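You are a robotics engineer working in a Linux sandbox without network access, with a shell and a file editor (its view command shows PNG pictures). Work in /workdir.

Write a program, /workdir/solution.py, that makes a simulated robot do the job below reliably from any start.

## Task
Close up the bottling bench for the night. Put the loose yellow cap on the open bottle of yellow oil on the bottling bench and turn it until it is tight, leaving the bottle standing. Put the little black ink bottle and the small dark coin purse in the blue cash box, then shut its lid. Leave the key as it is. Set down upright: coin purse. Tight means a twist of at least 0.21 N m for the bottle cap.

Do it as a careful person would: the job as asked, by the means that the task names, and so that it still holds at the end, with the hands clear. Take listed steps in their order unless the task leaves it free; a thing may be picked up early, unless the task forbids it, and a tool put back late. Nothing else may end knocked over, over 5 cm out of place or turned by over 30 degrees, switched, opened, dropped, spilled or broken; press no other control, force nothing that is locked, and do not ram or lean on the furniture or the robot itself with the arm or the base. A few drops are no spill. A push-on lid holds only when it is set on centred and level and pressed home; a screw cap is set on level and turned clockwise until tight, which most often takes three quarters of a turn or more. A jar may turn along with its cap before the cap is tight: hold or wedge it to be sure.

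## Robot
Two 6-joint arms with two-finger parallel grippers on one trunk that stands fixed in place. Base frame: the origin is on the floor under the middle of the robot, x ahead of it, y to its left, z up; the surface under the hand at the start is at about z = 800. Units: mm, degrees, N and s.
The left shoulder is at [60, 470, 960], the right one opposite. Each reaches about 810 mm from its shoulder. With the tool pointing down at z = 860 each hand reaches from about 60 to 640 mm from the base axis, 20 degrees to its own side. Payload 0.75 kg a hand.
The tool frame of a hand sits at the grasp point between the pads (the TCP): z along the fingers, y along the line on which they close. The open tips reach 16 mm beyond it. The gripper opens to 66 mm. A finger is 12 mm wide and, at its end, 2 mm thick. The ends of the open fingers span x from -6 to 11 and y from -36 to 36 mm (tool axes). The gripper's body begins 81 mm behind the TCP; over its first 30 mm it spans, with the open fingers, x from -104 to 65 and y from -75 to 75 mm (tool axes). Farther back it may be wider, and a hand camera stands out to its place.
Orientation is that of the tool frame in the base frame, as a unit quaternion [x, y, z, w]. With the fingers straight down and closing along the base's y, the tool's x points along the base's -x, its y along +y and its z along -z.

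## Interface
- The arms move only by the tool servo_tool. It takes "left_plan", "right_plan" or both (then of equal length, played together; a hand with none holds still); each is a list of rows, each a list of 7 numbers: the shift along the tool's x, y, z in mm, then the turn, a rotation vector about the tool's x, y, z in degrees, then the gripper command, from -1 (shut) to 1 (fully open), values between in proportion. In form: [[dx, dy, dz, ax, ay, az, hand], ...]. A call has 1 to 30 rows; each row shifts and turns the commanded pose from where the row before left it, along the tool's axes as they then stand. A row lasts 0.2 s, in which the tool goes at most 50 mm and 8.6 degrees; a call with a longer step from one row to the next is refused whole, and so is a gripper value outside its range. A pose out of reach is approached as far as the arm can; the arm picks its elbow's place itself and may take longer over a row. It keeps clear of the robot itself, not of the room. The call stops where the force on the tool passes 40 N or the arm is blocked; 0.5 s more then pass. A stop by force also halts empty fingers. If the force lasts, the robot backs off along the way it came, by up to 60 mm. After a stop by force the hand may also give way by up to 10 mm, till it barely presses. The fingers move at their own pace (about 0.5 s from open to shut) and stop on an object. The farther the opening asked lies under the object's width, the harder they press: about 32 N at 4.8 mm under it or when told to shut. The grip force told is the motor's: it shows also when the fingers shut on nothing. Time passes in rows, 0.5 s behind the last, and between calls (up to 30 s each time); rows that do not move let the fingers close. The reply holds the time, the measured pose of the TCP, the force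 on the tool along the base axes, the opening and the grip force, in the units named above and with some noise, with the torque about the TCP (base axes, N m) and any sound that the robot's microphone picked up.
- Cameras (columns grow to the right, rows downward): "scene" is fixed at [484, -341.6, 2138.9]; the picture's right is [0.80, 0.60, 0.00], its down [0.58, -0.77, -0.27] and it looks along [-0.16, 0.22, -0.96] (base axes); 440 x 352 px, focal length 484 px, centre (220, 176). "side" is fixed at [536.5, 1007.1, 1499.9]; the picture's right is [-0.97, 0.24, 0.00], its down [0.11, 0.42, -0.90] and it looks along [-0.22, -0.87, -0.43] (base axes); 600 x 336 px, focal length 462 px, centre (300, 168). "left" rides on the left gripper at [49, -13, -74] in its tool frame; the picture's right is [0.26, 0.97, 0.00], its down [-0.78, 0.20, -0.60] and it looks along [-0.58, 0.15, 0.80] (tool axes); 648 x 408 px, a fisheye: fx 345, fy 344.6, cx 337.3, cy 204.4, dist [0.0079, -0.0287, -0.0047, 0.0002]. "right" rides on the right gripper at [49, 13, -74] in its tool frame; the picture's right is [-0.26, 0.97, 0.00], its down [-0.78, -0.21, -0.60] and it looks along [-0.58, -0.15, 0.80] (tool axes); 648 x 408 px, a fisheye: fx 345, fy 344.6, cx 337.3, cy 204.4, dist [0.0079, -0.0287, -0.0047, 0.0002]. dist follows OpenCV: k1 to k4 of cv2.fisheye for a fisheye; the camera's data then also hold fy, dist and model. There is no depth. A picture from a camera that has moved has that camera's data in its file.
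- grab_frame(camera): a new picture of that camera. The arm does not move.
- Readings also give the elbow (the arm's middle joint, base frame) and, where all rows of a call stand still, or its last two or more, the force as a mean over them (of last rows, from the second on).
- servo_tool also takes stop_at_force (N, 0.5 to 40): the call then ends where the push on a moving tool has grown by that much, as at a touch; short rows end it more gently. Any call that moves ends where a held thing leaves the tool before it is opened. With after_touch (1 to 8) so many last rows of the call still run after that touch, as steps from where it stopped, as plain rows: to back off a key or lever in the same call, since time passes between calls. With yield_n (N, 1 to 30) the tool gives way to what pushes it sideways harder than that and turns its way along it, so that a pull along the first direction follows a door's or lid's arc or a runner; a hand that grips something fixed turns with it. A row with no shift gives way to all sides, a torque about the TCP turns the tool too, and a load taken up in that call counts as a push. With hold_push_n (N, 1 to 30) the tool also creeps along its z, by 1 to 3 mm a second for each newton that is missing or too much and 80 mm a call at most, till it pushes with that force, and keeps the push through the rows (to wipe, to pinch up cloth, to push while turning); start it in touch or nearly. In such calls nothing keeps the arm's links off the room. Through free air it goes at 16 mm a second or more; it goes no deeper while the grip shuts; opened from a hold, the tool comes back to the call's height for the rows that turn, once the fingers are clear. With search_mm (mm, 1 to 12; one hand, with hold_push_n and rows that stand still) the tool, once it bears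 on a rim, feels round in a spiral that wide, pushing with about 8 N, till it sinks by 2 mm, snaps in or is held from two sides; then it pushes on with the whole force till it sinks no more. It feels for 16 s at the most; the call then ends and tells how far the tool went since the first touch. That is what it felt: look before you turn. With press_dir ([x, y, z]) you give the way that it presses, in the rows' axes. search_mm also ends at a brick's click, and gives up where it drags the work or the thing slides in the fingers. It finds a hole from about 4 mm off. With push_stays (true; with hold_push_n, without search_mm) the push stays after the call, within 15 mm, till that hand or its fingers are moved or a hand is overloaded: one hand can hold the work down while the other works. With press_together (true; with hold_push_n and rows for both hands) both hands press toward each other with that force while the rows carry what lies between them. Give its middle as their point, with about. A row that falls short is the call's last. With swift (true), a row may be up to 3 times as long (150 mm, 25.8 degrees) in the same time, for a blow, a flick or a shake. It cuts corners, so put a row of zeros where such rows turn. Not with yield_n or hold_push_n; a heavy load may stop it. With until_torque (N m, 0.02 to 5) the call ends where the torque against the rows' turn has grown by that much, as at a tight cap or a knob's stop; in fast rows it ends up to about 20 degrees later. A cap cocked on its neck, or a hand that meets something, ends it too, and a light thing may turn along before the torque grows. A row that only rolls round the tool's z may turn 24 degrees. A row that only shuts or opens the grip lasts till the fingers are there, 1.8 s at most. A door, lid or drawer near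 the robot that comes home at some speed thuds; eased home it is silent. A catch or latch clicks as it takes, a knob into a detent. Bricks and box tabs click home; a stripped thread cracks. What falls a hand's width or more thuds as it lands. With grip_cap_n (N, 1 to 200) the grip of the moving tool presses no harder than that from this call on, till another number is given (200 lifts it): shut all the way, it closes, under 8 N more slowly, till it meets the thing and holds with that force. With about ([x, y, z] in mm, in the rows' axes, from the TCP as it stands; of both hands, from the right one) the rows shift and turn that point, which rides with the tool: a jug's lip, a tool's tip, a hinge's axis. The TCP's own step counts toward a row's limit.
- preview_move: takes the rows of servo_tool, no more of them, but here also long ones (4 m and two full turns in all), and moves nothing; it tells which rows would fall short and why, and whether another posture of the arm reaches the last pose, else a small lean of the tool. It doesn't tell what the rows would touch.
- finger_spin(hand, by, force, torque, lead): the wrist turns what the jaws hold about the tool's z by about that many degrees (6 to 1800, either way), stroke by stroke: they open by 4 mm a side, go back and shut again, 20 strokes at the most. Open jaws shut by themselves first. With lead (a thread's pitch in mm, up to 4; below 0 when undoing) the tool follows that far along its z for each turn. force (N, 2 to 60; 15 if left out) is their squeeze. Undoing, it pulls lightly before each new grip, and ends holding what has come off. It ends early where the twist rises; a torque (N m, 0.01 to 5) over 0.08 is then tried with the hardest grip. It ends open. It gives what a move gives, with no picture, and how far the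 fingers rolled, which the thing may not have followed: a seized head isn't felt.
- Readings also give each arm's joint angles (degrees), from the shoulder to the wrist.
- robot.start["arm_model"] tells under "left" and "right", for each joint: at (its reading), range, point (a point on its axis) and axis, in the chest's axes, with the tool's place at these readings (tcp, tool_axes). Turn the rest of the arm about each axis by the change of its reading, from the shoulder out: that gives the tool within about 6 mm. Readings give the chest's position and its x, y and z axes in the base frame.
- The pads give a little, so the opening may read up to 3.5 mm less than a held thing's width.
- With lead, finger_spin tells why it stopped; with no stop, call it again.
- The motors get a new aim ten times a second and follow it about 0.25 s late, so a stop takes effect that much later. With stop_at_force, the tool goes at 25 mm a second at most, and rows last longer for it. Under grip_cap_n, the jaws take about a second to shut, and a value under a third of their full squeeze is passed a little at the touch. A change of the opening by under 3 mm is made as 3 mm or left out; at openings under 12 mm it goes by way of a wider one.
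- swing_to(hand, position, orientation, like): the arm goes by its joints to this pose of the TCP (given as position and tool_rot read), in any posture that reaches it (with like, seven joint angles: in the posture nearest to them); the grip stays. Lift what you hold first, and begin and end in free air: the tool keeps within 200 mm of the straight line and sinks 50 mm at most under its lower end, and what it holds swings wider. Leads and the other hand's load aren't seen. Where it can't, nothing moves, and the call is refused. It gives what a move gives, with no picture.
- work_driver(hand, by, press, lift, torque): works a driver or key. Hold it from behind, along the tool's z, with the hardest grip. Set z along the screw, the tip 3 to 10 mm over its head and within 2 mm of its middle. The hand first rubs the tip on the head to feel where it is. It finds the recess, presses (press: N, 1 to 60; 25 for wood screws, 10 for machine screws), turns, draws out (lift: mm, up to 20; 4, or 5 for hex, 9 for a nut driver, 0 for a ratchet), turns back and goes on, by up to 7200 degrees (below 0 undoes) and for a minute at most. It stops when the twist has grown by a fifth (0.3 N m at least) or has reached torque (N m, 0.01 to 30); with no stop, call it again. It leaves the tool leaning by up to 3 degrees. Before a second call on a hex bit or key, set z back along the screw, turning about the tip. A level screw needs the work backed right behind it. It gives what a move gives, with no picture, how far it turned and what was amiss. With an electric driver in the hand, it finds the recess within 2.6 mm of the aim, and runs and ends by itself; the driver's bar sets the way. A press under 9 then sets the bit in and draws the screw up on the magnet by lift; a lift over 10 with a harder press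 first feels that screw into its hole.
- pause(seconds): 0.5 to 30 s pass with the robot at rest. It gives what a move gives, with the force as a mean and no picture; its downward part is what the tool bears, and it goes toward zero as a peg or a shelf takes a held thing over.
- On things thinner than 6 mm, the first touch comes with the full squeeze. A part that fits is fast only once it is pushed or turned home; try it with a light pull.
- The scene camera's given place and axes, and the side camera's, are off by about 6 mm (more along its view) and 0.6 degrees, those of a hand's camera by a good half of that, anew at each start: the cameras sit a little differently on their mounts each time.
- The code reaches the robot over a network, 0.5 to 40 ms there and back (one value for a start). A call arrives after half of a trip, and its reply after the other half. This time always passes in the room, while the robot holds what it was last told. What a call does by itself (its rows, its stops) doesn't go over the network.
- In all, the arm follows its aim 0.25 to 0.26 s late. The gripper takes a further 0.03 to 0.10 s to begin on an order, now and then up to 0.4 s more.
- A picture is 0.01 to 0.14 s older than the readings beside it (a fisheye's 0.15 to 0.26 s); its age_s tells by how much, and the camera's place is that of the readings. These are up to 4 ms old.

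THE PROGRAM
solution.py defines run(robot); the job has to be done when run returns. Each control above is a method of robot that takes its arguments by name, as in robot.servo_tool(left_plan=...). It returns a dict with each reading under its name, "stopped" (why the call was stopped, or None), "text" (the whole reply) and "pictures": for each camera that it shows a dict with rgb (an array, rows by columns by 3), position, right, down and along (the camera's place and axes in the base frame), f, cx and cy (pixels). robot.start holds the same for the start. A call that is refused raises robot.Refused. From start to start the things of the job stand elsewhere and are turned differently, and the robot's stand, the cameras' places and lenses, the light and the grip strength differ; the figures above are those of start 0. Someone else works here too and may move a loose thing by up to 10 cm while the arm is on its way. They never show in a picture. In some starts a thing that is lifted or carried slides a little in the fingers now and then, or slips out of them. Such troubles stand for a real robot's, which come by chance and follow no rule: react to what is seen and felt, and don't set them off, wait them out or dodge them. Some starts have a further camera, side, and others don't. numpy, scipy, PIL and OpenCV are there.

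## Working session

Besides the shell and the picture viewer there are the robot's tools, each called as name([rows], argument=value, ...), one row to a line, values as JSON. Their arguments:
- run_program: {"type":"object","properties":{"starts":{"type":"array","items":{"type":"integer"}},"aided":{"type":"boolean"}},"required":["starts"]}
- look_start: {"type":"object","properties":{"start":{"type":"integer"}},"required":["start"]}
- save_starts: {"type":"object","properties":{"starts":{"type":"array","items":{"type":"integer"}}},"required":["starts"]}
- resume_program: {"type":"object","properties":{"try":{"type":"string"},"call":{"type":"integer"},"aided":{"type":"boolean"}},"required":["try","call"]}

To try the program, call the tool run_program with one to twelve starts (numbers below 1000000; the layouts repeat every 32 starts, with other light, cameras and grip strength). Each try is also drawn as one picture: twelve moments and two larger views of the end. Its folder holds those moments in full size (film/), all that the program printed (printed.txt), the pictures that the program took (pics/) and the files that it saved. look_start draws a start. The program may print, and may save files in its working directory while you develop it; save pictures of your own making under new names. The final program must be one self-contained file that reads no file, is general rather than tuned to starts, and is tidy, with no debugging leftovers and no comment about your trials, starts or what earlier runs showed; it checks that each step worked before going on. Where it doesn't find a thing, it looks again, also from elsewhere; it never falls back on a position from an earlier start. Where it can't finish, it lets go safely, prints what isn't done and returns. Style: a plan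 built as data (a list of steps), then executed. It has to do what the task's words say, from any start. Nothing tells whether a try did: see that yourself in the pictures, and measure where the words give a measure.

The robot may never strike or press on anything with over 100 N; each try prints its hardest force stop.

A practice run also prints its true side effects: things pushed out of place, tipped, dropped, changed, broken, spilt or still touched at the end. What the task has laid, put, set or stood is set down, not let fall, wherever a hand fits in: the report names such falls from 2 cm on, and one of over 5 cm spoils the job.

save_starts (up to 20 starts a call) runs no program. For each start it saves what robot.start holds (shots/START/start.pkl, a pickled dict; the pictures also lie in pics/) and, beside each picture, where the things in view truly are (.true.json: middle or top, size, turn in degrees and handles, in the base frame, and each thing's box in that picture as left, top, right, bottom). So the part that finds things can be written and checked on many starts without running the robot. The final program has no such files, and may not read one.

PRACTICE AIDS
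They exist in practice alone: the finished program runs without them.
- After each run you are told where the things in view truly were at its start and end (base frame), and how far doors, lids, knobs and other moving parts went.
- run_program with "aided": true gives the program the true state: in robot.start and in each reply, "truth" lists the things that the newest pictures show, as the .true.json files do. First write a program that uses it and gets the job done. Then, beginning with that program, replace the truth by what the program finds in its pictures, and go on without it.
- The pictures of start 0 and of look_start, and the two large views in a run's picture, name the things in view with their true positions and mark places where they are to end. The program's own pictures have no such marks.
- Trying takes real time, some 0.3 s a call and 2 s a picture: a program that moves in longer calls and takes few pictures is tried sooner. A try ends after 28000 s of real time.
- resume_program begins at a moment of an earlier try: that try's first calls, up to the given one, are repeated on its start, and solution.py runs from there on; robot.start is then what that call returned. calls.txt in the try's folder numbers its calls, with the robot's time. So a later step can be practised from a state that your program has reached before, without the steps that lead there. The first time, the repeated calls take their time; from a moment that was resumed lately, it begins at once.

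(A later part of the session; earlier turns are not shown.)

```bash
cd /workdir && sed -n 300,570p parts/p6_job.py; cat dev.py; cat sl.sh; ls runs | tail -20
```

```text
        """If a thing has fallen, lay it aside, where the hand has room to lean, and undo its falls one by one."""
        falls = np.argmax([rest[2] @ self.things[kind].pose.axes[2] for rest in kind.rests])
        outward = rot(UP * 180 * (self.arm_for(kind).side == "right"))
        for rest in kind.rests[falls::-1] if falls else ():
            self.move(kind, self.aside(kind, outward @ rest))

    def shift_bottle(self, target):
        """Take the bottle by its top, and bring it straight to a target, close over the bench."""
        arm = self.pick(Bottle, target, 14)
        self.set_down(arm, self.plan_placing(arm, target))
        self.things[Bottle] = self.confirm(Bottle, *self.round(arm))

    def swing_lid(self, angle):
        """Take the lid's rim between the open fingers and ease it to an angle, so that it never falls freely."""
        box = self.things[CashBox]
        angles, low = np.linspace(box.state, max(angle, 11), 4), min(box.state, angle)
        solids = [np.array(self.solids(CashBox) + box.at(state=now + 3).solids()) for now in angles]

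        def fork(now, flip, along, *turns):
            """The tool in the lid's frame, with the rim on its lower finger's pad, 20 mm behind the tip."""
            inward, dip = (np.interp(now, [low, max(box.state, angle)], pair) for pair in (turns[:2], turns[2:]))
            side = 1 if flip > 0 else -1
            rim = np.array([np.clip(along, -125, 125), max(abs(along) - 125, 0) - 171, 0])
            axes = hand_pose(rim, inward, 90 - dip).axes @ rot(UP * 90 * side)
            return Pose(rim - axes @ [2, -side * WIDE_OPEN / 2, -4], axes)

        def tool(now, values):
            return box.pose @ box.at(state=now).hinge() @ fork(now, *values)

        def rate(values):
            arm, rooms = self.arms[int(values[0])], []
            for now, each in zip(angles, solids):
                rooms.append(arm.room(tool(now, values[1:]), each, None, WIDE_OPEN) + 8)
                tips = fork(now, *values[1:]).outward(lattice([2], [-33, 33], [16]))
                rooms += [2 * min(125 - abs(x), 171 + y) - 8 for x, y, z in tips if now > 55 or z < tips[:, 2].mean()]
            rooms.append(90 - abs(np.diff([arm.reach(tool(now, values[1:]))[0] for now in angles], axis=0)).max())
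            for end in (0, -1):
                pose = tool(angles[end], values[1:])
                rooms.append(arm.room(pose.shifted(-55 * pose.axes[:, 2]), solids[end], None, WIDE_OPEN))
            return rooms, 0.0

        choice, *values = optimise(rate, [(0, 1.99), (-1, 1), (-175, 175), (-20, 200), (-20, 200), (-20, 45), (-35, 35)],
                                   "no room to take the lid")
        arm, first = self.arms[int(choice)], tool(box.state - 4, values)
        self.park(but=arm)
        arm.grip(WIDE_OPEN)
        arm.move_to(first.shifted(-55 * first.axes[:, 2]), self.solids())
        arm.glide(first)
        for now in np.linspace(box.state - 4, angle, int(abs(box.state - angle) / 2.5) + 2)[1:]:
            if norm(arm.nudge(tool(now, values))) > 16:
                raise Failed(f"the lid does not go past {now:.0f} degrees")
        return arm, tool(angle, values)

    def check_lid(self, angle):
        """Look at the lid from both sides and from above."""
        self.things[CashBox], views = self.things[CashBox].at(state=angle), []
        for arm in self.arms:
            self.park(but=arm)
            self.visit(arm, 400, 330, 1100, -90)
            views.append(arm.look())
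            self.map.learn(views[-1])
        self.things[CashBox] = box = self.confirm(CashBox, self.scene(), *views)
        if abs(box.state - angle) > 5:
            raise Failed(f"the lid stands at {box.state:.0f} degrees")

    def sight_neck(self, arm):
        """Look straight down into the bottle's mouth, and correct its place by that."""
        bottle, solids = self.things[Bottle], self.solids()
        mouth, eye = bottle.pose.outward(UP * (Bottle.HEIGHT - 4)), self.map.eye(arm.chain)
        yaw, = optimise(lambda values: ([arm.room(hand_pose(mouth + UP * 145, values[0], -12, eye), solids, arm.held) - 5],
                                        0.01 * abs(wrap(values[0] - bearing(-arm.tool().axes[:, 0])))),
                        [(-200, 200)], "no room to look into the bottle")
        pose = hand_pose(mouth + UP * 145, yaw, -12, eye)
        arm.move_to(pose, solids)
        arm.settle(pose, 2)
        found, score = find_neck(arm.look().without(arm.load().parts()), mouth)
        if score < 2:
            raise Failed("the bottle's mouth is not seen where it should be")
        self.things[Bottle] = bottle.at(bottle.pose.shifted(found - mouth))

    def sight_cap(self, arm):
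        """Look at the cap on the bottle from close above, and correct the places of both by that."""
        cap, support = fit_outline([arm.look()], self.things[Cap], [6, 6, 4, 0, 0, 0, 0], (8, 4, 2, 1))
        if support < 0.6:
            raise Failed("the cap is not seen where it was set")
        bottle = self.things[Bottle]
        self.things[Cap], self.things[Bottle] = cap, bottle.at(bottle.pose.shifted(cap.pose.place - bottle.pose.place)).rested()

    def grip_cap(self, arm, turn):
        """Take the cap on the bottle from straight above, with the wrist turned so far from its middle."""
        def pose():
            cap = self.things[Cap]
            return hand_pose(cap.pose.outward(UP * 18), arm.heading(cap.pose.place) + turn)

        arm.grip(Cap.width + SPARE_OPENING)
        arm.move_to(pose().shifted(UP * 32), self.solids(Bottle))
        for height in (14, 0):
            self.sight_cap(arm)
            arm.glide(pose().shifted(UP * height), 4)
        arm.settle(pose(), 0.8)
        arm.grip(0)
        if abs(arm.reading("grip_width") + 1.5 - Cap.width) > 4:
            raise Failed("the fingers did not shut on the cap")

    def twist_reached(self):
        """The greatest torque that was read for a while, less that of the free turn, which holds the wrist's friction."""
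        torques = np.array(self.torques)
        return np.convolve(torques, np.ones(4) / 4).max() - np.median(torques[torques < RESISTS])

    def twist(self, arm):
        """Turn the gripped cap clockwise by one stroke.

        The bottle is pressed to the bench so that it does not turn along. With the joints' friction on top of
        that, the reading may touch the force limit; the press is then built up again.
        """
        end, torques = arm.aim[5] + STROKE, self.torques
        torques.append(0.0)
        for force in (5, 10, 14):
            arm.ease_to(arm.aim + arm.push(force, 0.6))
        for _ in range(50):
            force, gain, turn = (27, 0.4, 3) if torques[-1] > RESISTS else (16, 0.25, 10)
            step = arm.push(force, gain) + np.eye(6)[5] * turn
            with contextlib.suppress(Failed):
                arm.follow([arm.aim + step / 2, arm.aim + step], retries=0)
                torques.append(arm.reading("ft_torque")[2])
            if (self.twist_reached() > TIGHT + 0.045 or min(torques[-12:]) > RESISTS or arm.aim[5] > end
                    or arm.tool().place[2] < BENCH_Z + Bottle.HEIGHT):
                break
        arm.relax()

    def recover(self):
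        """After a mishap: raise the hands, put down what they hold and see how things stand."""
        for arm in self.arms:
            with contextlib.suppress(Failed):
                arm.relax()
                if type(arm.held) is Bottle:
                    self.set_down(arm, arm.load().rested().pose)
            with contextlib.suppress(Failed):
                tool = arm.tool()
                if tool.place[2] < BENCH_Z + 270:
                    arm.grip(0 if arm.held else max(arm.opening, arm.reading("grip_width") + SPARE_OPENING * (arm.opening == 0)))
                    arm.move_to(tool.shifted(0.1 * (arm.chain.shoulder - tool.place) + UP * 0.9 * (BENCH_Z + 300 - tool.place[2])),
                                self.solids())
        with contextlib.suppress(Failed):
            self.empty_hands()
        self.look_around()

    def empty_hands(self):
        for arm in self.arms:
            if arm.held:
                self.move(type(arm.held), self.aside(type(arm.held)))
        self.park()

    # ---- the steps

    def survey(self):
        if not self.map:
            self.look_around()
        for kind in (CashBox, Bottle, Cap, Purse, Ink):
            self.arm_for(kind)

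    def fetch_bottle(self):
        """Bring the bottle nearer if the hand cannot stand upright over it."""
        arm, bottle = self.arm_for(Bottle), self.things[Bottle]

        def rooms(pose):
            over = hand_pose(pose.outward(UP * (Bottle.HEIGHT + 50)), arm.heading(pose.place))
            way = np.vstack(np.linspace(bottle.pose.place, pose.place, 6)[2:] + lattice([0], [0], [10, 90, 170])[:, None])
            return [arm.chain.inverse(*over)[1] - 14, distances(way, self.solids(Bottle)).min() - 30,
                    (norm(pose.place - self.things[Cap].pose.place) - 55) / 2]

        if rooms(bottle.pose)[0] < 0:
            self.bottle_home = self.bottle_home or bottle.pose
            self.shift_bottle(self.on_bench(Bottle, bottle.pose, rooms))

    def seat_cap(self):
        """Lower the cap till it sinks over the bottle's neck."""
        if not self.holder(Cap) and self.things[Bottle].holds(self.things[Cap]):
            return
        self.stand_up(Cap)
        arm = self.pick(Cap, self.on_neck())
        for _ in range(3):
            self.sight_neck(arm)
            target = self.on_neck()
            goal = self.carry(arm, target)
            for pose in target.way(goal)[1:]:
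                arm.glide(pose @ arm.held.pose.inverse(), 4)
                arm.settle(pose @ arm.held.pose.inverse(), 1.5)
            if arm.lower(goal @ arm.held.pose.inverse(), 18) < -13:
                raise Failed("the cap does not come to rest on the bottle")
            self.measure_load(arm)
            cap = arm.load().pose
            if cap.place[2] < goal.place[2] - 4 and norm((cap.place - goal.place)[:2]) < 8 and tilt(cap.axes) < 12:
                self.let_go(arm)
                return
            arm.glide(arm.tool().shifted(UP * 25), 4)
        raise Failed("the cap stays on the rim of the bottle's mouth")

    def tighten_cap(self):
        """Turn the cap stroke by stroke; one that is only just tight gets another stroke."""
        arm = self.arm_for(Bottle)
        self.things[Cap] = Cap(standing(*self.things[Cap].pose.place))
        for margin in (0.03, 0.03, 0.02, 0.01, 0):
            self.grip_cap(arm, STROKE / 2)
            self.twist(arm)
            above = arm.tool().shifted(UP * 32)
            arm.grip(Cap.width + SPARE_OPENING)
            arm.glide(above, 5)
            self.sight_cap(arm)
            if sum(torque < RESISTS for torque in self.torques) < 8:
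                raise Failed("the cap jams at once, as a cocked one does")
            if self.twist_reached() > TIGHT + margin:
                self.things[Bottle].grip_heights = Bottle.BY_THE_CAP
                return
        raise Failed("the cap does not get tight")

    def return_bottle(self):
        """Put the bottle back if it was fetched from far; its cap counts as part of it from here on."""
        if self.bottle_home and norm(self.things[Bottle].pose.place - self.bottle_home.place) > 38:
            if Cap in self.things and self.things[Bottle].holds(self.things[Cap]):
                del self.things[Cap]
            self.shift_bottle(Target(lambda yaw: standing(*self.bottle_home.place, yaw), [(-10, 25)]))

    def open_lid(self):
        """Lay the lid right back if it stands between the stowing arm and the box."""
        box = self.things[CashBox]
        opened = box.at(state=box.WIDE_OPEN).solids()

        def gap(kind):
            return distances(self.things[kind].pose.place + lattice([0], [0], [60, 140, 220]), opened).min()

        if box.state < 90 and box.pose.inward(self.arm_for(Ink).chain.shoulder)[1] > 0 and gap(Bottle) > 55:
            for kind in (Ink, Purse):
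                if gap(kind) < 40:
                    self.move(kind, self.aside(kind))
            arm, pose = self.swing_lid(box.WIDE_OPEN - 4)
            arm.glide(pose.shifted(-55 * pose.axes[:, 2]))
            self.check_lid(box.WIDE_OPEN)

    def stow(self, kind, following=None):
        """Stand a thing in the box, leaving the hand room for the one that follows."""
        thing = self.things[kind]
        if not self.holder(kind) and self.things[CashBox].holds(thing) and not (kind is Purse and thing.lies()):
            return
        self.stand_up(kind)
        reserved = None
        with contextlib.suppress(Failed):
            if following:
                held, goal = self.plan_grasp(following, self.in_box(following))
                arm = self.arm_for(following)
                reserved = arm.balls(arm.reach(goal @ held.pose.inverse())[0], held, held.width + SPARE_OPENING)
        try:
            self.move(kind, self.in_box(kind, reserved))
        except NoRoom:
            self.move(kind, self.aside(kind))
            self.move(kind, self.in_box(kind))

    def shut_lid(self):
        if self.things[CashBox].state > 15:
            arm, pose = self.swing_lid(8)
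            tip = pose.outward(lattice([2], [-37, 37], [16]))[:, 2].min()
            pose = pose.shifted(UP * (BENCH_Z + 60 - tip))
            arm.glide(pose, 3)
            arm.glide(pose.shifted(-36 * towards(bearing(pose.axes[:, 2]))), 3)
            arm.glide(arm.tool().shifted(UP * HOVER))
        self.check_lid(0)
import os,pickle,time,sys,glob
os.environ.setdefault('OMP_NUM_THREADS','1'); os.environ.setdefault('OPENBLAS_NUM_THREADS','1')
for _p in sorted(glob.glob('/workdir/parts/p[0-9]_*.py')): exec(compile(open(_p).read(),_p,'exec'))
from mont import mont
np.set_printoptions(suppress=True,linewidth=200,precision=2)
def mkview(l,chains):
    v=View(l['pic']); v.tag=l['tag']; v.truth=l.get('truth')
    if l['cam'] in chains:
        s=l['cam']; r=l['r']; c=chains[s]; p=np.array(r[s+'_position'],float); R=Rotation.from_quat(r[s+'_tool_rot']).as_matrix()
        v.ride_on(c,Pose(p,R),r[s+'_grip_width'])
    return v
def tr(T,n):
    x=[t for t in T if t['name']==n and 'centre' in t and not(n=='bottle cap' and t['centre'][1]>300)]; return x[0] if x else None
def load(run):
    D=pickle.load(open(run+'/data.pkl','rb')); chains={s:Chain(D['start'],s) for s in('right','left')}
    V=[mkview(l,chains) for l in D['log']]; T=sum([l['truth'] or [] for l in D['log']],[])
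    if not os.path.exists(run+'/cal2.pkl'):
        M=BenchMap(V[0],list(chains.values()))
        for c in chains.values():
            W=[v for v in V if v.chain is c and v.tag=='cal']; t=time.process_time()
            if W: ok=M.calibrate(W); print(run,ok,M.agreement(M.links),c.error[:11],round(time.process_time()-t,1))
        pickle.dump(([(v.place,v.axes) for v in V],[c.error for c in chains.values()]),open(run+'/cal2.pkl','wb'))
    P,E=pickle.load(open(run+'/cal2.pkl','rb'))
    for c,e in zip(chains.values(),E): c.error=e
    for v,p in zip(V,P):
        if v.chain: v.follow_hand()
        v.place,v.axes=p
    return T,V,chains
RUNS=sorted(glob.glob('/workdir/runs/014_*'),key=lambda s:int(s.split('start')[1]))
def draw(v,things,scale=1,mask=None):
    im=np.uint8(v.rgb[...,::-1]).copy()
    if mask: im[colour_mask(v,mask)&(v.free>0)]//=2; im[...,2][colour_mask(v,mask)&(v.free>0)]+=120
    im=cv2.resize(im,None,fx=scale,fy=scale,interpolation=cv2.INTER_CUBIC)
    for t in things:
        for p in t.parts(): cv2.polylines(im,[np.int32(((v.polygon(p)+.5)*scale-.5)*16)],True,(0,255,0),1,cv2.LINE_AA,4)
    return im
def truthing(T,K): t=tr(T,K.name); return K(standing(*t['centre'][:2],yaw=t['yaw']))
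class _Un(pickle.Unpickler):
    def persistent_load(self,n): return None if n=='robot' else globals()[n]
def state(run,n):
    j=_Un(open(f'/workdir/runs/{run}/state{n}.pkl','rb')).load()
    for v in j.map.views: v.texture,v.covered=[np.float32(x) if x.dtype!=np.uint8 else np.float32(cv2.imdecode(x,0))/127-1 for x in(v.texture,v.covered)]
    return j
def data(run):
    D=pickle.load(open(f'/workdir/runs/{run}/data.pkl','rb'))
    def view(n):
        d=D['views'][n]; v=View(dict(position=d['place'],right=d['axes'][:,0],down=d['axes'][:,1],along=d['axes'][:,2],f=1,cx=0,cy=0,rgb=d['rgb']))
        v.__dict__.update({k:x for k,x in d.items() if k!='rgb'}); v.chain=None if d['joints'] is None else True; return v
    D['view']=view; return D
def crop(v,parts,size=240,scale=2,col=(0,255,0),centre=None):
    im=cv2.resize(np.uint8(v.rgb[...,::-1]),None,fx=scale,fy=scale,interpolation=cv2.INTER_CUBIC)
    for p in parts: cv2.polylines(im,[np.int32(((v.polygon(p)+.5)*scale-.5)*16)],True,col,1,cv2.LINE_AA,4)
    if not size: return im
    c=np.int32(np.clip(v.project(np.vstack(parts).mean(0) if centre is None else centre),size//2,np.array(v.rgb.shape[1::-1])-size//2)*scale); h=int(size*scale)//2
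    return im[c[1]-h:c[1]+h,c[0]-h:c[0]+h]
KINDS={K.name:K for K in (Cap,Ink,Purse,Bottle,CashBox)}
def unfit(f):
    K=KINDS[f[1]]; A=K().shape()[0]; B=f[2][0]
    R=Rotation.align_vectors(B-B.mean(0),A-A.mean(0))[0].as_matrix(); return K(Pose(B.mean(0)-R@A.mean(0),R))
def toolof(v): return Pose(v.place,v.axes)@Pose(*v.mount).inverse()
def survey(r):
    D=data(r); j=state(r,min(int(os.path.basename(p)[5:-4]) for p in glob.glob(f'/workdir/runs/{r}/state*.pkl'))); V=[]
    for w in j.map.views[:17]:
        v=D['view'](w.n); v.chain=w.chain
        if v.chain: v.mount=w.mount; v.follow_hand()
        v.place,v.axes=w.place,w.axes; V.append(v)
    return V,j
#!/bin/sh
# short log
for d in /workdir/runs/$1*; do echo "== $(basename $d)"; grep -E "${2:-^##|heard|Error|stopped|cal False}" $d/log.txt | cut -c1-${3:-170}; done
039_start143
040_start144
040_start145
040_start146
040_start147
040_start148
041_start12
041_start2
041_start30
042_start10
042_start13
042_start21
042_start26
042_start3
042_start8
043_start10
043_start13
043_start21
043_start26
043_start8
```

```bash
cd /workdir && ls runs/043_start13 runs/043_start10 runs/043_start8; grep -nE "^##|STEP|DROPPED|ROUND|saved" runs/043_start13/log.txt | cut -c1-200; awk '$1>=395 && $1<=470 || /^  /' runs/043_start13/log.txt | sed -n '/saved 399/,$p' | head -90 | cut -c1-190
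```

```text
runs/043_start10:
calls.txt
film.png
log.txt
printed.txt
solution.py
state175.pkl
state214.pkl
state253.pkl
state292.pkl
state331.pkl
state39.pkl
state524.pkl
state645.pkl
state767.pkl
state812.pkl
state873.pkl

runs/043_start13:
calls.txt
film.png
log.txt
printed.txt
solution.py
state173.pkl
state39.pkl
state399.pkl
state458.pkl
state505.pkl
state657.pkl
state749.pkl
state789.pkl

runs/043_start8:
calls.txt
film.png
log.txt
printed.txt
solution.py
state1123.pkl
state178.pkl
state271.pkl
state364.pkl
state39.pkl
state455.pkl
state549.pkl
state586.pkl
state761.pkl
state920.pkl
33:  saved 39
74:DROPPED bottle cap
116:DROPPED coin purse
158:DROPPED ink bottle
159:ROUND 26
202:  saved 173
203:STEP fetch_bottle 
204:  saved 173
205:STEP seat_cap 
512:## set the cap on True
513:  saved 399
514:STEP open_lid 
515:## clear the way into the box True
516:  saved 399
517:STEP stow ink bottle coin purse 
596:## stow the ink True
597:  saved 458
598:STEP stow coin purse 
605:## Trying to stow the purse: the coin purse is not seen where it should be.
643:  saved 505
644:STEP stow coin purse 
791:## Trying to stow the purse: the coin purse is not seen where it should be.
826:  saved 657
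827:STEP stow coin purse 
897:## Trying to stow the purse: the coin purse is not seen where it should be.
932:  saved 749
933:STEP stow coin purse 
936:## Trying to stow the purse: the left arm has no room at [403. 410. 871.].
937:## stow the purse False
969:  saved 789
970:STEP empty_hands 
971:## draw the hands back True
  saved 399
  saved 399
  opt take the coin purse None
  opt take the ink bottle [-162.15   -1.09    0.     10.55  -46.92  -19.4    91.16] [23. 25. 22. 32.]
400 r move_to/sweep [ 251.6 -502.  1156.4] lag [ 4 -1 -4] J6 -10 F [10  0 10] Tz -0.01 w 44.8 
401 l pick/grip [ 247.4  498.5 1158.4] lag [ 0 -2 -3] J6 -8 F [ 9  0 10] Tz 0.08 w 41.0 
402 l move_to/sweep [487.9 318.4 882.1] lag [-2  0  0] J6 -154 F [-16   6   0] Tz 0.06 w 41.0 
403 l pick/move_to [489.1 316.6 879.5] lag [-2  0  0] J6 -156 F [-12   4   2] Tz 0.07 w 41.0 
404 l pick/move_to [491.6 310.8 874.5] lag [ 0 -1  3] J6 -158 F [-2  2  4] Tz 0.05 w 41.0 
405 l pick/move_to [489.6 307.7 864.5] lag [-1  0  2] J6 -161 F [-6  2  3] Tz 0.04 w 41.0 
  fit 64 confirm/refine ink bottle [493.1 306.8 800. ] d [ 0.1 -0.3  0. ] yaw 0 tilt 0.0 state 0.0 sup 0.79
  refine ink bottle [493.08 306.83 800.  ] 0.0 0.35
407 l pick/glide [491.6 306.4 859.2] lag [ 2 -2  4] J6 -161 F [ 5 -1  6] Tz 0.02 w 41.0 
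408 l pick/glide [488.5 306.6 850.9] lag [ 1 -2  3] J6 -161 F [0 0 5] Tz -0.06 w 41.0 
409 l pick/glide [489.8 306.3 845.3] lag [ 1 -3  3] J6 -161 F [ 4 -2  5] Tz -0.02 w 41.0 
410 l pick/glide [490.4 306.7 839.7] lag [ 1 -4  4] J6 -161 F [ 3 -2  6] Tz 0.03 w 41.0 
411 l pick/glide [490.  307.2 833.1] lag [ 1 -3  4] J6 -161 F [ 3 -2  5] Tz -0.02 w 41.0 
412 l pick/glide [491.  306.9 825.6] lag [ 2 -3  3] J6 -161 F [ 4 -1  5] Tz -0.04 w 41.0 
413 l pick/glide [491.2 306.6 823.7] lag [ 2 -4  4] J6 -161 F [ 4 -3  5] Tz -0.01 w 41.0 
414 l pick/glide [489.9 307.1 819.9] lag [ 2 -3  3] J6 -161 F [ 4 -1  5] Tz -0.03 w 41.0 
  fit 65 confirm/refine ink bottle [493.8 307.2 800. ] d [0.7 0.4 0. ] yaw 0 tilt 0.0 state 0.0 sup 0.63
  refine ink bottle [493.78 307.22 800.  ] 0.0 0.11
416 l pick/settle [488.2 308.1 818.5] lag [-2 -2  1] J6 -161 F [-8  2  3] Tz 0.02 w 41.0 
417 l pick/settle [489.1 308.2 818.5] lag [-4 -1 -1] J6 -161 F [-12   4   2] Tz -0.01 w 41.0 
418 l pick/settle [491.6 307.  820.6] lag [-3 -2 -1] J6 -161 F [-12   4   2] Tz -0.02 w 41.0 
419 l pick/grip [492.  306.9 820.7] lag [-3 -2 -1] J6 -161 F [-10   2   2] Tz -0.01 w 25.8 ink[494 303 824 -90 0]
420 l pick/glide [490.5 307.5 821.9] lag [ -6   0 -15] J6 -161 F [-4  2 -8] Tz -0.04 w 25.8 ink[492 304 825 -90 1]
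421 l pick/glide [491.3 307.2 832.6] lag [ -7   0 -17] J6 -161 F [-2  2 -9] Tz -0.05 w 25.8 ink[493 303 836 -90 0]
422 l pick/glide [492.3 306.9 839.9] lag [ -7   0 -17] J6 -161 F [-3  0 -9] Tz -0.03 w 25.8 ink[494 303 843 -90 1]
423 l pick/glide [491.6 307.2 847.1] lag [ -7   0 -17] J6 -161 F [-3  1 -8] Tz -0.05 w 25.8 ink[493 303 850 -90 0]
424 l pick/glide [492.6 306.7 852.6] lag [ -6   0 -17] J6 -161 F [-3  1 -9] Tz -0.04 w 25.8 ink[494 303 856 -90 0]
425 l pick/glide [492.6 306.5 860.5] lag [ -5   0 -16] J6 -161 F [-4  1 -9] Tz -0.01 w 25.8 ink[494 303 863 -90 0]
426 l pick/glide [491.7 307.1 865.4] lag [ -6   0 -16] J6 -161 F [ 2  0 -9] Tz -0.03 w 25.8 ink[493 303 869 -90 0]
  fit 66 measure_load/fit ink bottle [494.8 306.6 847.3] d [ 1.3 -0.6  2.6] yaw 0 tilt 0.4 state 0.0 sup 0.7
  fit 66 measure_load/fit ink bottle [495.1 306.8 848.2] d [ 1.3 -0.3  3.5] yaw 0 tilt 1.4 state 0.0 sup 0.7
  fit 66 measure_load/fit ink bottle [493.9 306.5 844.5] d [ 0.1 -0.5  4.9] yaw 0 tilt 1.5 state 0.0 sup 0.77
  fit 66 measure_load/fit ink bottle [493.6 306.4 843.8] d [ 0.  -0.6  9.3] yaw 0 tilt 0.4 state 0.0 sup 0.57
  fit 66 measure_load/fit ink bottle [491.9 306.2 838.8] d [-1.6 -0.7  9.4] yaw 0 tilt 0.4 state 0.0 sup 0.47
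  fit 66 measure_load/fit ink bottle [488.2 305.9 826.5] d [-5.2 -0.9  2.2] yaw 0 tilt 1.1 state 0.0 sup 0.35
  fit 66 measure_load/fit ink bottle [492.3 307.1 821. ] d [-1.2  0.   1.8] yaw 0 tilt 0.2 state 0.0 sup 0.12
  held [3.01 0.5  5.17] [  1.34   0.43 -57.28]
  opt put the ink bottle down [-45.34 -17.75  85.81] [23. 23.]
429 l move_to/sweep [526.8 176.3 912.3] lag [ -3   1 -20] J6 81 F [ 4 -1 -5] Tz -0.16 w 25.8 ink[524 173 915 177 34]
430 l move_to/sweep [476.7  92.9 864.6] lag [0 1 0] J6 126 F [-19  18  -2] Tz 0.0 w 25.8 ink[476 87 868 -179 1]
  fit 67 measure_load/fit ink bottle [476.   90.1 845.2] d [ 0.3  0.2 -1.4] yaw -93 tilt 0.6 state 0.0 sup 0.77
  fit 67 measure_load/fit ink bottle [476.   90.1 845.3] d [ 0.3  0.2 -1.2] yaw -93 tilt 0.8 state 0.0 sup 0.78
  fit 67 measure_load/fit ink bottle [476.   90.1 845.3] d [0.4 0.2 3.9] yaw -93 tilt 0.7 state 0.0 sup 0.77
  fit 67 measure_load/fit ink bottle [476.   90.2 845.2] d [0.3 0.2 8.9] yaw -93 tilt 0.8 state 0.0 sup 0.8
  fit 67 measure_load/fit ink bottle [476.   92.1 839.7] d [0.4 2.4 8.6] yaw -93 tilt 0.9 state 0.0 sup 0.43
  fit 67 measure_load/fit ink bottle [476.   91.4 827.3] d [0.3 1.6 1.2] yaw -93 tilt 0.8 state 0.0 sup 0.12
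  fit 67 measure_load/fit ink bottle [476.2  90.7 816.1] d [ 0.5  0.9 -4.8] yaw -93 tilt 0.7 state 0.0 sup 0.07
  held [2.74 0.17 6.51] [  1.53   0.36 -57.28]
432 l set_down/glide [476.7  92.1 859.3] lag [ 1 -1  3] J6 126 F [ 7 -5  5] Tz -0.03 w 25.8 ink[476 86 863 -179 1]
433 l set_down/glide [476.9  92.1 855.2] lag [ 1 -2  5] J6 126 F [ 5 -4  6] Tz -0.05 w 25.8 ink[476 86 859 -179 1]
434 l set_down/glide [477.   93.3 846.4] lag [ 2 -2  4] J6 126 F [ 5 -5  6] Tz 0.0 w 25.8 ink[476 87 850 -179 1]
435 l set_down/glide [476.   93.  841.6] lag [ 1 -2  5] J6 126 F [ 5 -3  5] Tz -0.01 w 25.8 ink[475 87 845 -179 1]
436 l set_down/glide [476.2  94.  833.6] lag [ 1 -2  3] J6 126 F [ 5 -5  5] Tz -0.02 w 25.8 ink[475 88 838 -179 1]
437 l set_down/lower [476.9  93.6 831.3] lag [ 1 -2  2] J6 126 F [ 8 -6  3] Tz -0.02 w 25.8 ink[476 88 835 -179 1]
438 l set_down/lower [475.9  94.1 829.9] lag [ 0 -1  1] J6 126 F [ 2 -2  3] Tz -0.01 w 25.8 ink[475 88 834 -179 1]
439 l set_down/lower [475.9  94.1 827.6] lag [-1  0  0] J6 126 F [-21  18   0] Tz -0.05 w 25.8 ink[475 88 832 -179 1]
440 l set_down/lower [476.6  93.2 828.6] lag [-1 -1  1] J6 126 F [-20  19   0] Tz 0.0 w 25.8 ink[475 87 833 -179 1]
441 l set_down/lower [476.8  93.4 827.6] lag [-1 -1  2] J6 126 F [-9  9  3] Tz 0.0 w 25.8 ink[476 87 831 -179 1]
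442 l set_down/lower [478.5  92.3 824.2] lag [ 1 -2  2] J6 126 F [ 17 -15   8] Tz 0.05 w 25.8 ink[477 86 828 -178 1]
443 l set_down/lower [477.   93.6 824. ] lag [ 1 -2  2] J6 126 F [0 1 6] Tz -0.03 w 25.8 ink[476 87 828 -179 1]
444 l set_down/lower [475.9  93.9 824.2] lag [ 0 -2  5] J6 126 F [-20  17   3] Tz -0.1 w 25.8 ink[475 87 828 -179 1]
445 l set_down/lower [478.5  91.4 823.9] lag [ 3 -5 10] J6 126 F [ 16 -14  13] Tz -0.01 w 25.8 ink[477 85 828 -179 1]
446 l lower/relax [478.5  90.  827.3] lag [-2  0 -4] J6 126 F [-17  17  -1] Tz -0.05 w 25.8 ink[477 84 831 -179 1]
447 l let_go/grip [478.4  89.9 827.3] lag [-2  0 -4] J6 126 F [ 2 -3  1] Tz 0.02 w 40.7 ink[477 83 828 -179 0]
448 l let_go/glide [478.4  89.4 827.4] lag [ -2   0 -11] J6 126 F [ 18 -15  -1] Tz 0.01 w 40.7 
449 l let_go/glide [476.1  91.2 830.8] lag [ -5   2 -21] J6 126 F [-5  5 -8] Tz -0.03 w 40.7 
450 l let_go/glide [478.4  89.3 839.8] lag [ -4   1 -22] J6 126 F [ 14 -13  -4] Tz -0.06 w 40.7 
451 l let_go/glide [477.2  90.1 843.2] lag [ -5   2 -24] J6 126 F [-4  3 -9] Tz 0.0 w 40.7 
452 l let_go/glide [479.5  90.7 850.4] lag [ -4   2 -23] J6 126 F [-4  3 -8] Tz 0.08 w 40.7 
453 l let_go/glide [480.6  89.4 858.1] lag [ -2   2 -20] J6 126 F [ 18 -16  -3] Tz 0.01 w 40.7 
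454 l let_go/glide [477.8  90.2 859.6] lag [ -2   2 -19] J6 126 F [-4  6 -7] Tz -0.04 w 40.7 
455 l let_go/glide [477.   90.8 860.9] lag [ -4   3 -22] J6 126 F [-5  4 -7] Tz -0.02 w 40.7 
456 l let_go/glide [477.9  89.8 866.2] lag [ -4   3 -23] J6 126 F [ 1 -1 -7] Tz 0.0 w 40.7 
457 l let_go/glide [479.2  88.  874.4] lag [ -3   1 -21] J6 126 F [-5  4 -8] Tz 0.02 w 40.7 
  fit 68 confirm/refine ink bottle [477.6  87.  804. ] d [ 1.3 -3.8  0. ] yaw -93 tilt 0.0 state 0.0 sup 0.73
  refine ink bottle [477.6   87.03 804.  ] 0.0 0.65
  saved 458
  opt take the coin purse [ 16.63  -0.28   0.01  17.03 400.03 399.23  -1.99] [25. 81. 79. 66. 63.]
459 l pick/grip [479.2  88.  874.5] lag [ -3   1 -21] J6 126 F [ 5 -4 -6] Tz 0.01 w 65.7 
460 l move_to/sweep [401.4 472.3 977.1] lag [ 0 -3 -3] J6 161 F [12  2  0] Tz -0.27 w 65.7 
462 l move_to/sweep [417.8 309.3 865.7] lag [-4  0  2] J6 -108 F [-14   6   0] Tz 0.01 w 65.7 coin purse[474 226 813 48 90]
  fit 69 confirm/refine coin purse [394.5 319.4 812.5] d [4.1 0.5 0. ] yaw 45 tilt 90.0 state 0.0 sup 0.13
  refine coin purse [394.53 319.4  812.5 ] 0.0 0.02
464 r recover/relax [ 251.2 -503.  1156.4] lag [-2 -1  0] J6 -10 F [-3  2 -2] Tz -0.06 w 44.8 
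465 l recover/relax [417.6 308.7 865.7] lag [-1  0 -2] J6 -108 F [ 2 -1 -2] Tz -0.01 w 65.7 
466 l recover/grip [417.6 308.7 865.7] lag [-1  0 -2] J6 -108 F [ 2 -2 -1] Tz -0.05 w 65.7 
```

```bash
cd /workdir && sed -n '606,937p' runs/043_start13/log.txt | grep -vE "measure_load/fit|lower|recover/|sweep.*w [0-9.]+ $" | awk 'NR<400' | cut -c1-175 | grep -vE "glide.*w [0-9.]+ $" | head -150
```

```text
470 r round/grip [ 251.1 -503.4 1156.4] lag [-2 -1  0] J6 -10 F [-2  2  2] Tz -0.11 w 65.7 
488 l round/grip [ 248.6  500.5 1159.6] lag [ 1  0 -1] J6 -9 F [6 2 5] Tz -0.06 w 65.7 
  refine cash box [431.8   71.45 800.  ] 75.85 0.71
  refine cash box [432.62  70.75 800.  ] -6.93 0.27
  refine cash box [432.16  71.65 800.  ] 99.67 0.36
  refine oil bottle [ 391.76 -180.34  800.  ] 150.9 0.43
  refine bottle cap [ 392.63 -179.85 1016.44] 0.0 0.78
  refine bottle cap [ 393.51 -179.42 1015.  ] 0.0 0.65
  refine capped bottle [641.09 474.22 800.  ] 0.0 0.75
  refine coin purse [388.59 312.96 812.5 ] 0.0 0.03
  search coin purse [465.55 235.86 800.  ] 73 0 0.0 0.18
  search coin purse [426.57 -44.35 834.4 ] -45 90 0.0 0.15
  search coin purse [491.81 213.49 812.5 ] -131 90 0.0 0.85
  refine ink bottle [477.52  85.46 804.  ] 0.0 0.69
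  saved 505
STEP stow coin purse 
  opt take the coin purse [-53.98   0.13   0.01  17.06 399.8  399.71  -2.68] [35. 80. 78. 34. 43.]
506 l pick/grip [ 249.4  499.8 1157.9] lag [ 2  0 -3] J6 -8 F [10  1 10] Tz 0.1 w 65.7 
  fit 87 confirm/refine coin purse [449.5 251.2 812.5] d [0.1 0.4 0. ] yaw 49 tilt 90.0 state 0.0 sup 0.81
  refine coin purse [449.48 251.2  812.5 ] 0.0 0.16
  fit 88 confirm/refine coin purse [444.4 246.9 812.5] d [-5.  -4.2  0. ] yaw 49 tilt 90.0 state 0.0 sup 0.59
  refine coin purse [444.44 246.88 812.5 ] 0.0 0.09
518 l pick/settle [480.3 245.3 821.1] lag [ 2 -1  4] J6 78 F [2 0 5] Tz -0.02 w 65.7 coin purse[473 226 813 48 90]
519 l pick/settle [477.7 243.9 818.7] lag [ 0  0 -4] J6 78 F [12 -5  1] Tz 0.0 w 65.7 coin purse[472 224 813 46 90]
520 l pick/settle [476.9 244.  818.7] lag [ -3   1 -10] J6 78 F [ 0  0 -4] Tz -0.06 w 65.7 
521 l pick/settle [477.  244.  819.2] lag [ -6   1 -15] J6 78 F [ 2 -2 -6] Tz -0.01 w 65.7 
522 l pick/settle [477.  244.1 819.1] lag [ -8   1 -18] J6 78 F [ 1 -1 -6] Tz 0.01 w 65.7 
523 l pick/settle [479.6 243.  824.4] lag [ -7   1 -16] J6 78 F [ 0 -1 -6] Tz -0.05 w 65.7 
524 l pick/settle [480.6 243.7 824.5] lag [ -5   0 -13] J6 78 F [-2  2 -5] Tz -0.06 w 65.7 
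525 l pick/settle [479.5 244.  824.3] lag [-4  1 -9] J6 78 F [-6  2 -5] Tz -0.02 w 65.7 
526 l pick/grip [479.6 244.1 824.4] lag [-4  1 -9] J6 78 F [-1  2  0] Tz 0.03 w 50.5 coin purse[471 225 813 47 90]
527 l pick/glide [477.5 245.1 826.2] lag [ -7   2 -17] J6 78 F [-1  0 -7] Tz -0.07 w 50.5 coin purse[468 226 815 47 91]
528 l pick/glide [480.  243.7 837.3] lag [ -6   2 -17] J6 78 F [ 2 -1 -8] Tz 0.02 w 50.5 coin purse[471 225 826 47 90]
529 l pick/glide [479.1 244.1 843.5] lag [ -6   2 -18] J6 78 F [ -3   2 -10] Tz -0.02 w 50.5 coin purse[470 225 832 47 90]
530 l pick/glide [479.3 244.1 850.4] lag [ -6   2 -17] J6 78 F [-1  0 -8] Tz 0.01 w 50.5 coin purse[471 225 836 48 91]
531 l pick/glide [480.1 243.9 855.9] lag [ -5   2 -18] J6 78 F [ -2   2 -10] Tz -0.01 w 50.5 coin purse[472 225 841 48 91]
532 l pick/glide [479.3 243.8 862.5] lag [ -5   1 -19] J6 78 F [ -2   1 -10] Tz -0.03 w 50.5 coin purse[471 225 848 48 91]
533 l pick/glide [479.9 243.8 869.6] lag [ -5   1 -18] J6 78 F [-2  2 -8] Tz -0.07 w 50.5 coin purse[472 225 855 48 91]
  held [16.98 -0.02 10.86] [  0.32 -57.3    0.29]
  opt put the coin purse down [400.36 399.99   1.59] [35. 80. 79.]
536 l move_to/sweep [372.6 379.5 868.8] lag [-1 -3 -5] J6 -72 F [13 -4 -4] Tz 0.09 w 50.5 coin purse[368 393 853 -89 91]
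  held [15.88 -2.6  12.97] [ -1.08 -57.28   0.97]
538 l set_down/glide [373.1 380.5 861.2] lag [ 1 -3  3] J6 -72 F [-4  2  4] Tz 0.03 w 50.5 coin purse[368 394 846 -89 90]
539 l set_down/glide [374.9 380.2 856.8] lag [ 2 -3  4] J6 -70 F [3 0 7] Tz 0.05 w 50.5 coin purse[370 394 842 -89 91]
540 l set_down/glide [373.1 382.2 848.6] lag [ 1 -2  3] J6 -69 F [1 1 4] Tz 0.02 w 50.5 coin purse[368 397 835 -89 90]
541 l set_down/glide [375.  381.2 842.9] lag [ 1 -3  3] J6 -68 F [4 0 6] Tz 0.08 w 50.5 coin purse[371 396 829 -90 91]
542 l set_down/glide [372.4 383.2 834.4] lag [-2 -2  2] J6 -67 F [-7  4  2] Tz 0.05 w 50.5 coin purse[368 398 821 -90 89]
551 l let_go/grip [373.8 379.5 824.1] lag [-2 -2 -1] J6 -67 F [ 3  0 -3] Tz -0.09 w 65.4 coin purse[370 397 813 -91 90]
  fit 91 confirm/refine coin purse [403.2 398.6 812.5] d [ 2.9 -0.5  0. ] yaw -90 tilt 90.0 state 0.0 sup 0.9
  refine coin purse [403.25 398.58 812.5 ] 0.0 0.41
  opt take the coin purse [103.6  -25.91  -0.15  17.29 399.62 399.91  29.83] [41. 68. 23. 43. 83.]
563 l pick/grip [375.  382.6 869.4] lag [ -5  -1 -10] J6 -68 F [ -1   1 -10] Tz 0.05 w 65.4 
  fit 92 confirm/refine coin purse [402.5 399.3 812.5] d [-0.8  0.7  0. ] yaw -90 tilt 90.0 state 0.0 sup 1.0
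  refine coin purse [402.49 399.27 812.5 ] 0.0 0.78
567 l pick/settle [372.6 423.8 862.2] lag [-1 -4 -4] J6 62 F [13  0 -3] Tz -0.05 w 65.4 
  fit 93 confirm/refine coin purse [401.8 399.6 812.5] d [-0.7  0.4  0. ] yaw -90 tilt 90.0 state 0.0 sup 0.96
  refine coin purse [401.77 399.63 812.5 ] 0.0 0.31
577 l pick/settle [374.7 424.  819.9] lag [-4 -5  0] J6 56 F [-11  -1   3] Tz -0.05 w 65.4 
578 l pick/grip [375.6 423.9 819.7] lag [-3 -5  0] J6 56 F [-7  1  4] Tz -0.02 w 50.2 coin purse[372 396 813 -90 90]
579 l pick/glide [376.9 424.6 825.3] lag [-5 -4 -9] J6 57 F [ -3   0 -11] Tz 0.19 w 50.2 coin purse[373 397 818 -90 90]
580 l pick/glide [379.1 424.2 834.7] lag [-1 -4 -6] J6 57 F [12  2 -7] Tz 0.01 w 50.2 coin purse[375 397 828 -90 91]
581 l pick/glide [374.6 424.4 838.3] lag [-2 -3 -7] J6 59 F [ 7  1 -9] Tz 0.21 w 50.2 coin purse[370 397 831 -90 90]
582 l pick/glide [372.6 423.7 843.6] lag [-5 -4 -9] J6 60 F [ -3  -1 -10] Tz 0.05 w 50.2 coin purse[368 396 837 -90 89]
583 l pick/glide [376.1 424.1 851.7] lag [ -4  -3 -10] J6 61 F [ -3   0 -10] Tz 0.17 w 50.2 coin purse[372 396 845 -90 90]
584 l pick/glide [375.1 423.8 858.8] lag [-5 -3 -9] J6 62 F [-2  1 -9] Tz 0.19 w 50.2 coin purse[371 396 852 -90 90]
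585 l pick/glide [374.7 422.5 864.7] lag [-5 -5 -9] J6 63 F [ 0 -2 -9] Tz 0.22 w 50.2 coin purse[370 395 858 -91 90]
  held [12.24  1.61 24.26] [-0.29 57.3  -0.45]
  opt put the coin purse down [399.91 399.28 -43.13] [41. 54. 12.]
587 l move_to/sweep [357.8 403.6 885.5] lag [ 1  0 -6] J6 58 F [12  2 -6] Tz 0.08 w 50.2 coin purse[351 376 880 -95 90]
589 l move_to/sweep [404.2 427.5 896.2] lag [ 1 -3  2] J6 -154 F [5 2 4] Tz -0.09 w 50.2 coin purse[413 422 870 -61 91]
  held [11.71  1.62 24.51] [-0.12 57.3  -0.23]
591 l set_down/glide [404.4 427.4 891.3] lag [ 1 -4  3] J6 -156 F [4 1 5] Tz -0.01 w 50.2 coin purse[414 422 866 -57 91]
592 l set_down/glide [404.4 429.7 885.3] lag [ 1 -3  4] J6 -158 F [2 0 6] Tz -0.14 w 50.2 coin purse[414 425 860 -54 91]
593 l set_down/glide [404.3 429.6 877. ] lag [ 1 -3  2] J6 -161 F [3 2 6] Tz -0.02 w 50.2 coin purse[414 425 852 -49 90]
594 l set_down/glide [404.  430.7 871.9] lag [ 1 -3  2] J6 -162 F [3 3 3] Tz -0.16 w 50.2 coin purse[414 426 846 -45 90]
595 l set_down/glide [404.6 430.8 867.2] lag [ 0 -4  2] J6 -164 F [2 1 6] Tz -0.02 w 50.2 coin purse[414 426 842 -38 90]
604 l let_go/grip [408.  430.1 860.4] lag [ 0 -2  0] J6 -167 F [-2 -2 -2] Tz -0.01 w 66.1 coin purse[420 425 835 -133 90]
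  fit 96 confirm/refine coin purse [417.6 393.1 834.4] d [13.2 -2.7  0. ] yaw 13 tilt 90.0 state 0.0 sup 0.78
  refine coin purse [417.59 393.12 834.4 ] 0.0 0.22
## Trying to stow the purse: the coin purse is not seen where it should be.
622 r round/grip [ 250.1 -503.1 1157.1] lag [-1 -1  0] J6 -10 F [2 0 7] Tz -0.07 w 65.7 
640 l round/grip [ 248.1  502.3 1157.5] lag [ 0  3 -6] J6 -10 F [  2   1 -10] Tz -0.07 w 66.1 
  refine cash box [431.44  70.85 800.  ] 75.7 0.71
  refine cash box [432.21  70.19 800.  ] -2.59 0.28
  refine cash box [431.56  70.89 800.  ] 99.42 0.38
  refine oil bottle [ 390.99 -179.44  800.  ] 150.46 0.47
  refine bottle cap [ 392.3  -180.25 1016.44] 0.0 0.83
  refine bottle cap [ 392.98 -179.9  1015.  ] 0.0 0.7
  refine capped bottle [640.32 473.18 800.  ] 0.0 0.79
  refine coin purse [397.07 403.6  834.4 ] 0.0 0.8
  refine ink bottle [477.41  85.11 804.  ] 0.0 0.68
  saved 657
STEP stow coin purse 
  opt take the coin purse [ 14.75   0.11  -0.07  17.12 399.59 399.92  -0.6 ] [41. 74. 77. 75. 72.]
658 l pick/grip [ 250.3  502.7 1158.1] lag [ 3  3 -2] J6 -10 F [7 1 5] Tz -0.01 w 39.9 
660 l pick/move_to [405.5 417.3 894.6] lag [ 1 -3  4] J6 -121 F [2 0 5] Tz 0.1 w 39.9 
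661 l pick/move_to [407.3 414.8 890.1] lag [ 1 -3  4] J6 -123 F [ 3 -1  6] Tz 0.1 w 39.9 
  fit 114 confirm/refine coin purse [396.7 403.4 834.4] d [-0.1 -0.4  0. ] yaw 1 tilt 90.0 state 0.0 sup 0.8
  refine coin purse [396.68 403.42 834.4 ] 0.0 0.5
  fit 115 confirm/refine coin purse [396.5 403.7 834.4] d [-0.3  0.3  0. ] yaw 2 tilt 90.0 state 0.0 sup 0.65
  refine coin purse [396.45 403.66 834.4 ] 0.0 0.36
673 l pick/grip [407.2 414.1 844.9] lag [ 2 -3  3] J6 -124 F [ 5 -2  6] Tz -0.07 w 22.8 coin purse[420 425 835 -43 90]
674 l pick/glide [405.  414.6 848. ] lag [-4 -2 -9] J6 -124 F [ 3  0 -9] Tz 0.0 w 22.8 coin purse[418 425 838 172 90]
675 l pick/glide [405.8 414.6 857. ] lag [-5 -2 -9] J6 -124 F [  0   1 -10] Tz 0.05 w 22.8 coin purse[419 425 847 174 90]
676 l pick/glide [406.2 414.5 862.9] lag [ -6  -2 -11] J6 -124 F [ -3   1 -10] Tz 0.01 w 22.8 coin purse[419 425 853 174 90]
677 l pick/glide [408.1 413.9 871.3] lag [ -5  -2 -10] J6 -124 F [ -1   1 -10] Tz 0.01 w 25.5 coin purse[421 425 854 -135 107]
678 l pick/glide [407.1 414.2 876.1] lag [ -5  -2 -11] J6 -124 F [ -1   0 -10] Tz 0.05 w 22.8 coin purse[420 425 858 -133 108]
679 l pick/glide [407.3 414.3 884.3] lag [ -4  -2 -10] J6 -124 F [ -1   0 -10] Tz 0.0 w 22.8 coin purse[420 425 866 -133 108]
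680 l pick/glide [407.4 414.4 890. ] lag [ -4  -2 -10] J6 -124 F [  0   0 -10] Tz 0.06 w 22.8 coin purse[420 425 872 -133 108]
  held [15.46  0.64 19.64] [57.29 -0.25  0.83]
  opt put the coin purse down [399.93 399.63  -2.39] [41. 73. 77.]
682 l move_to/sweep [399.6 410.5 899.1] lag [ 1 -1 -5] J6 -82 F [14 -2 -4] Tz -0.02 w 22.8 coin purse[401 426 881 -92 108]
  held [15.16  0.4  19.96] [57.29 -0.44  0.97]
684 l set_down/glide [400.8 410.2 895. ] lag [ 2 -2  3] J6 -82 F [4 0 6] Tz 0.01 w 22.8 coin purse[402 426 877 -89 108]
685 l set_down/glide [398.2 411.7 884.5] lag [ 1 -1  4] J6 -81 F [0 0 4] Tz 0.02 w 22.8 coin purse[400 428 867 -92 107]
686 l set_down/glide [399.6 411.3 877.9] lag [ 1 -2  3] J6 -81 F [ 3 -2  4] Tz -0.05 w 22.8 coin purse[401 427 860 -92 107]
687 l set_down/glide [399.9 411.1 874.8] lag [ 1 -3  5] J6 -81 F [ 4 -1  7] Tz -0.03 w 22.8 coin purse[401 427 857 -91 107]
688 l set_down/glide [399.6 411.9 865.8] lag [ 1 -3  4] J6 -82 F [ 3 -2  6] Tz -0.01 w 22.8 coin purse[401 428 848 -91 107]
697 l let_go/grip [400.7 411.5 858. ] lag [-1  0 -1] J6 -82 F [1 1 1] Tz 0.04 w 39.9 coin purse[401 412 835 -94 90]
  fit 118 confirm/refine coin purse [398.3 382.5 834.4] d [ -0.2 -17.2   0. ] yaw 40 tilt 90.0 state 0.0 sup 0.84
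  refine coin purse [398.33 382.47 834.4 ] 0.0 0.49
## Trying to stow the purse: the coin purse is not seen where it should be.
714 r round/grip [ 252.1 -502.4 1156.7] lag [-1 -1  0] J6 -10 F [3 2 8] Tz -0.05 w 65.7 
732 l round/grip [ 248.6  502.5 1159.6] lag [ 1  2 -1] J6 -9 F [ 0  2 -1] Tz -0.07 w 65.7 
  refine cash box [431.38  70.81 800.  ] 75.65 0.69
  refine cash box [432.13  70.26 800.  ] -0.1 0.28
  refine cash box [431.84  70.77 800.  ] 100.75 0.37
  refine oil bottle [ 390.92 -181.46  800.  ] 150.75 0.42
  refine bottle cap [ 392.23 -180.11 1016.44] 0.0 0.75
  refine bottle cap [ 393.07 -179.68 1015.  ] 0.0 0.68
  refine capped bottle [640.58 473.13 800.  ] 0.0 0.83
  refine coin purse [398.53 381.76 834.4 ] 0.0 0.83
  refine ink bottle [477.05  84.76 804.  ] 0.0 0.57
  saved 749
STEP stow coin purse 
  opt take the coin purse [138.04  -0.32   0.17  17.07 399.53 399.74  -3.61] [44. 74. 77. 77. 74.]
750 l pick/grip [ 247.6  501.4 1158.6] lag [ 0  1 -2] J6 -9 F [8 0 6] Tz 0.09 w 65.7 
## Trying to stow the purse: the left arm has no room at [403. 410. 871.].
## stow the purse False
```

```bash
cd /workdir && grep -n "purse\[" runs/043_start13/log.txt | sed -n '1,60p' | awk '{print $1,$2,$3,$(NF-5),$(NF-4),$(NF-3),$(NF-2),$(NF-1),$NF}' | sed -n '18,40p'
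```

```text
671:529 l pick/glide coin purse[470 225 832 47 90]
672:530 l pick/glide coin purse[471 225 836 48 91]
673:531 l pick/glide coin purse[472 225 841 48 91]
674:532 l pick/glide coin purse[471 225 848 48 91]
675:533 l pick/glide coin purse[472 225 855 48 91]
685:536 l move_to/sweep coin purse[368 393 853 -89 91]
694:538 l set_down/glide coin purse[368 394 846 -89 90]
695:539 l set_down/glide coin purse[370 394 842 -89 91]
696:540 l set_down/glide coin purse[368 397 835 -89 90]
697:541 l set_down/glide coin purse[371 396 829 -90 91]
698:542 l set_down/glide coin purse[368 398 821 -90 89]
699:543 l set_down/lower coin purse[369 397 819 -90 90]
700:544 l set_down/lower coin purse[372 396 818 -90 90]
701:545 l set_down/lower coin purse[373 396 818 -90 91]
703:547 l set_down/lower coin purse[373 395 816 -91 90]
704:548 l set_down/lower coin purse[371 397 814 -91 89]
705:549 l set_down/lower coin purse[370 397 813 -91 89]
706:550 l lower/relax coin purse[371 397 813 -91 89]
707:551 l let_go/grip coin purse[370 397 813 -91 90]
738:578 l pick/grip coin purse[372 396 813 -90 90]
739:579 l pick/glide coin purse[373 397 818 -90 90]
740:580 l pick/glide coin purse[375 397 828 -90 91]
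741:581 l pick/glide coin purse[370 397 831 -90 90]
```

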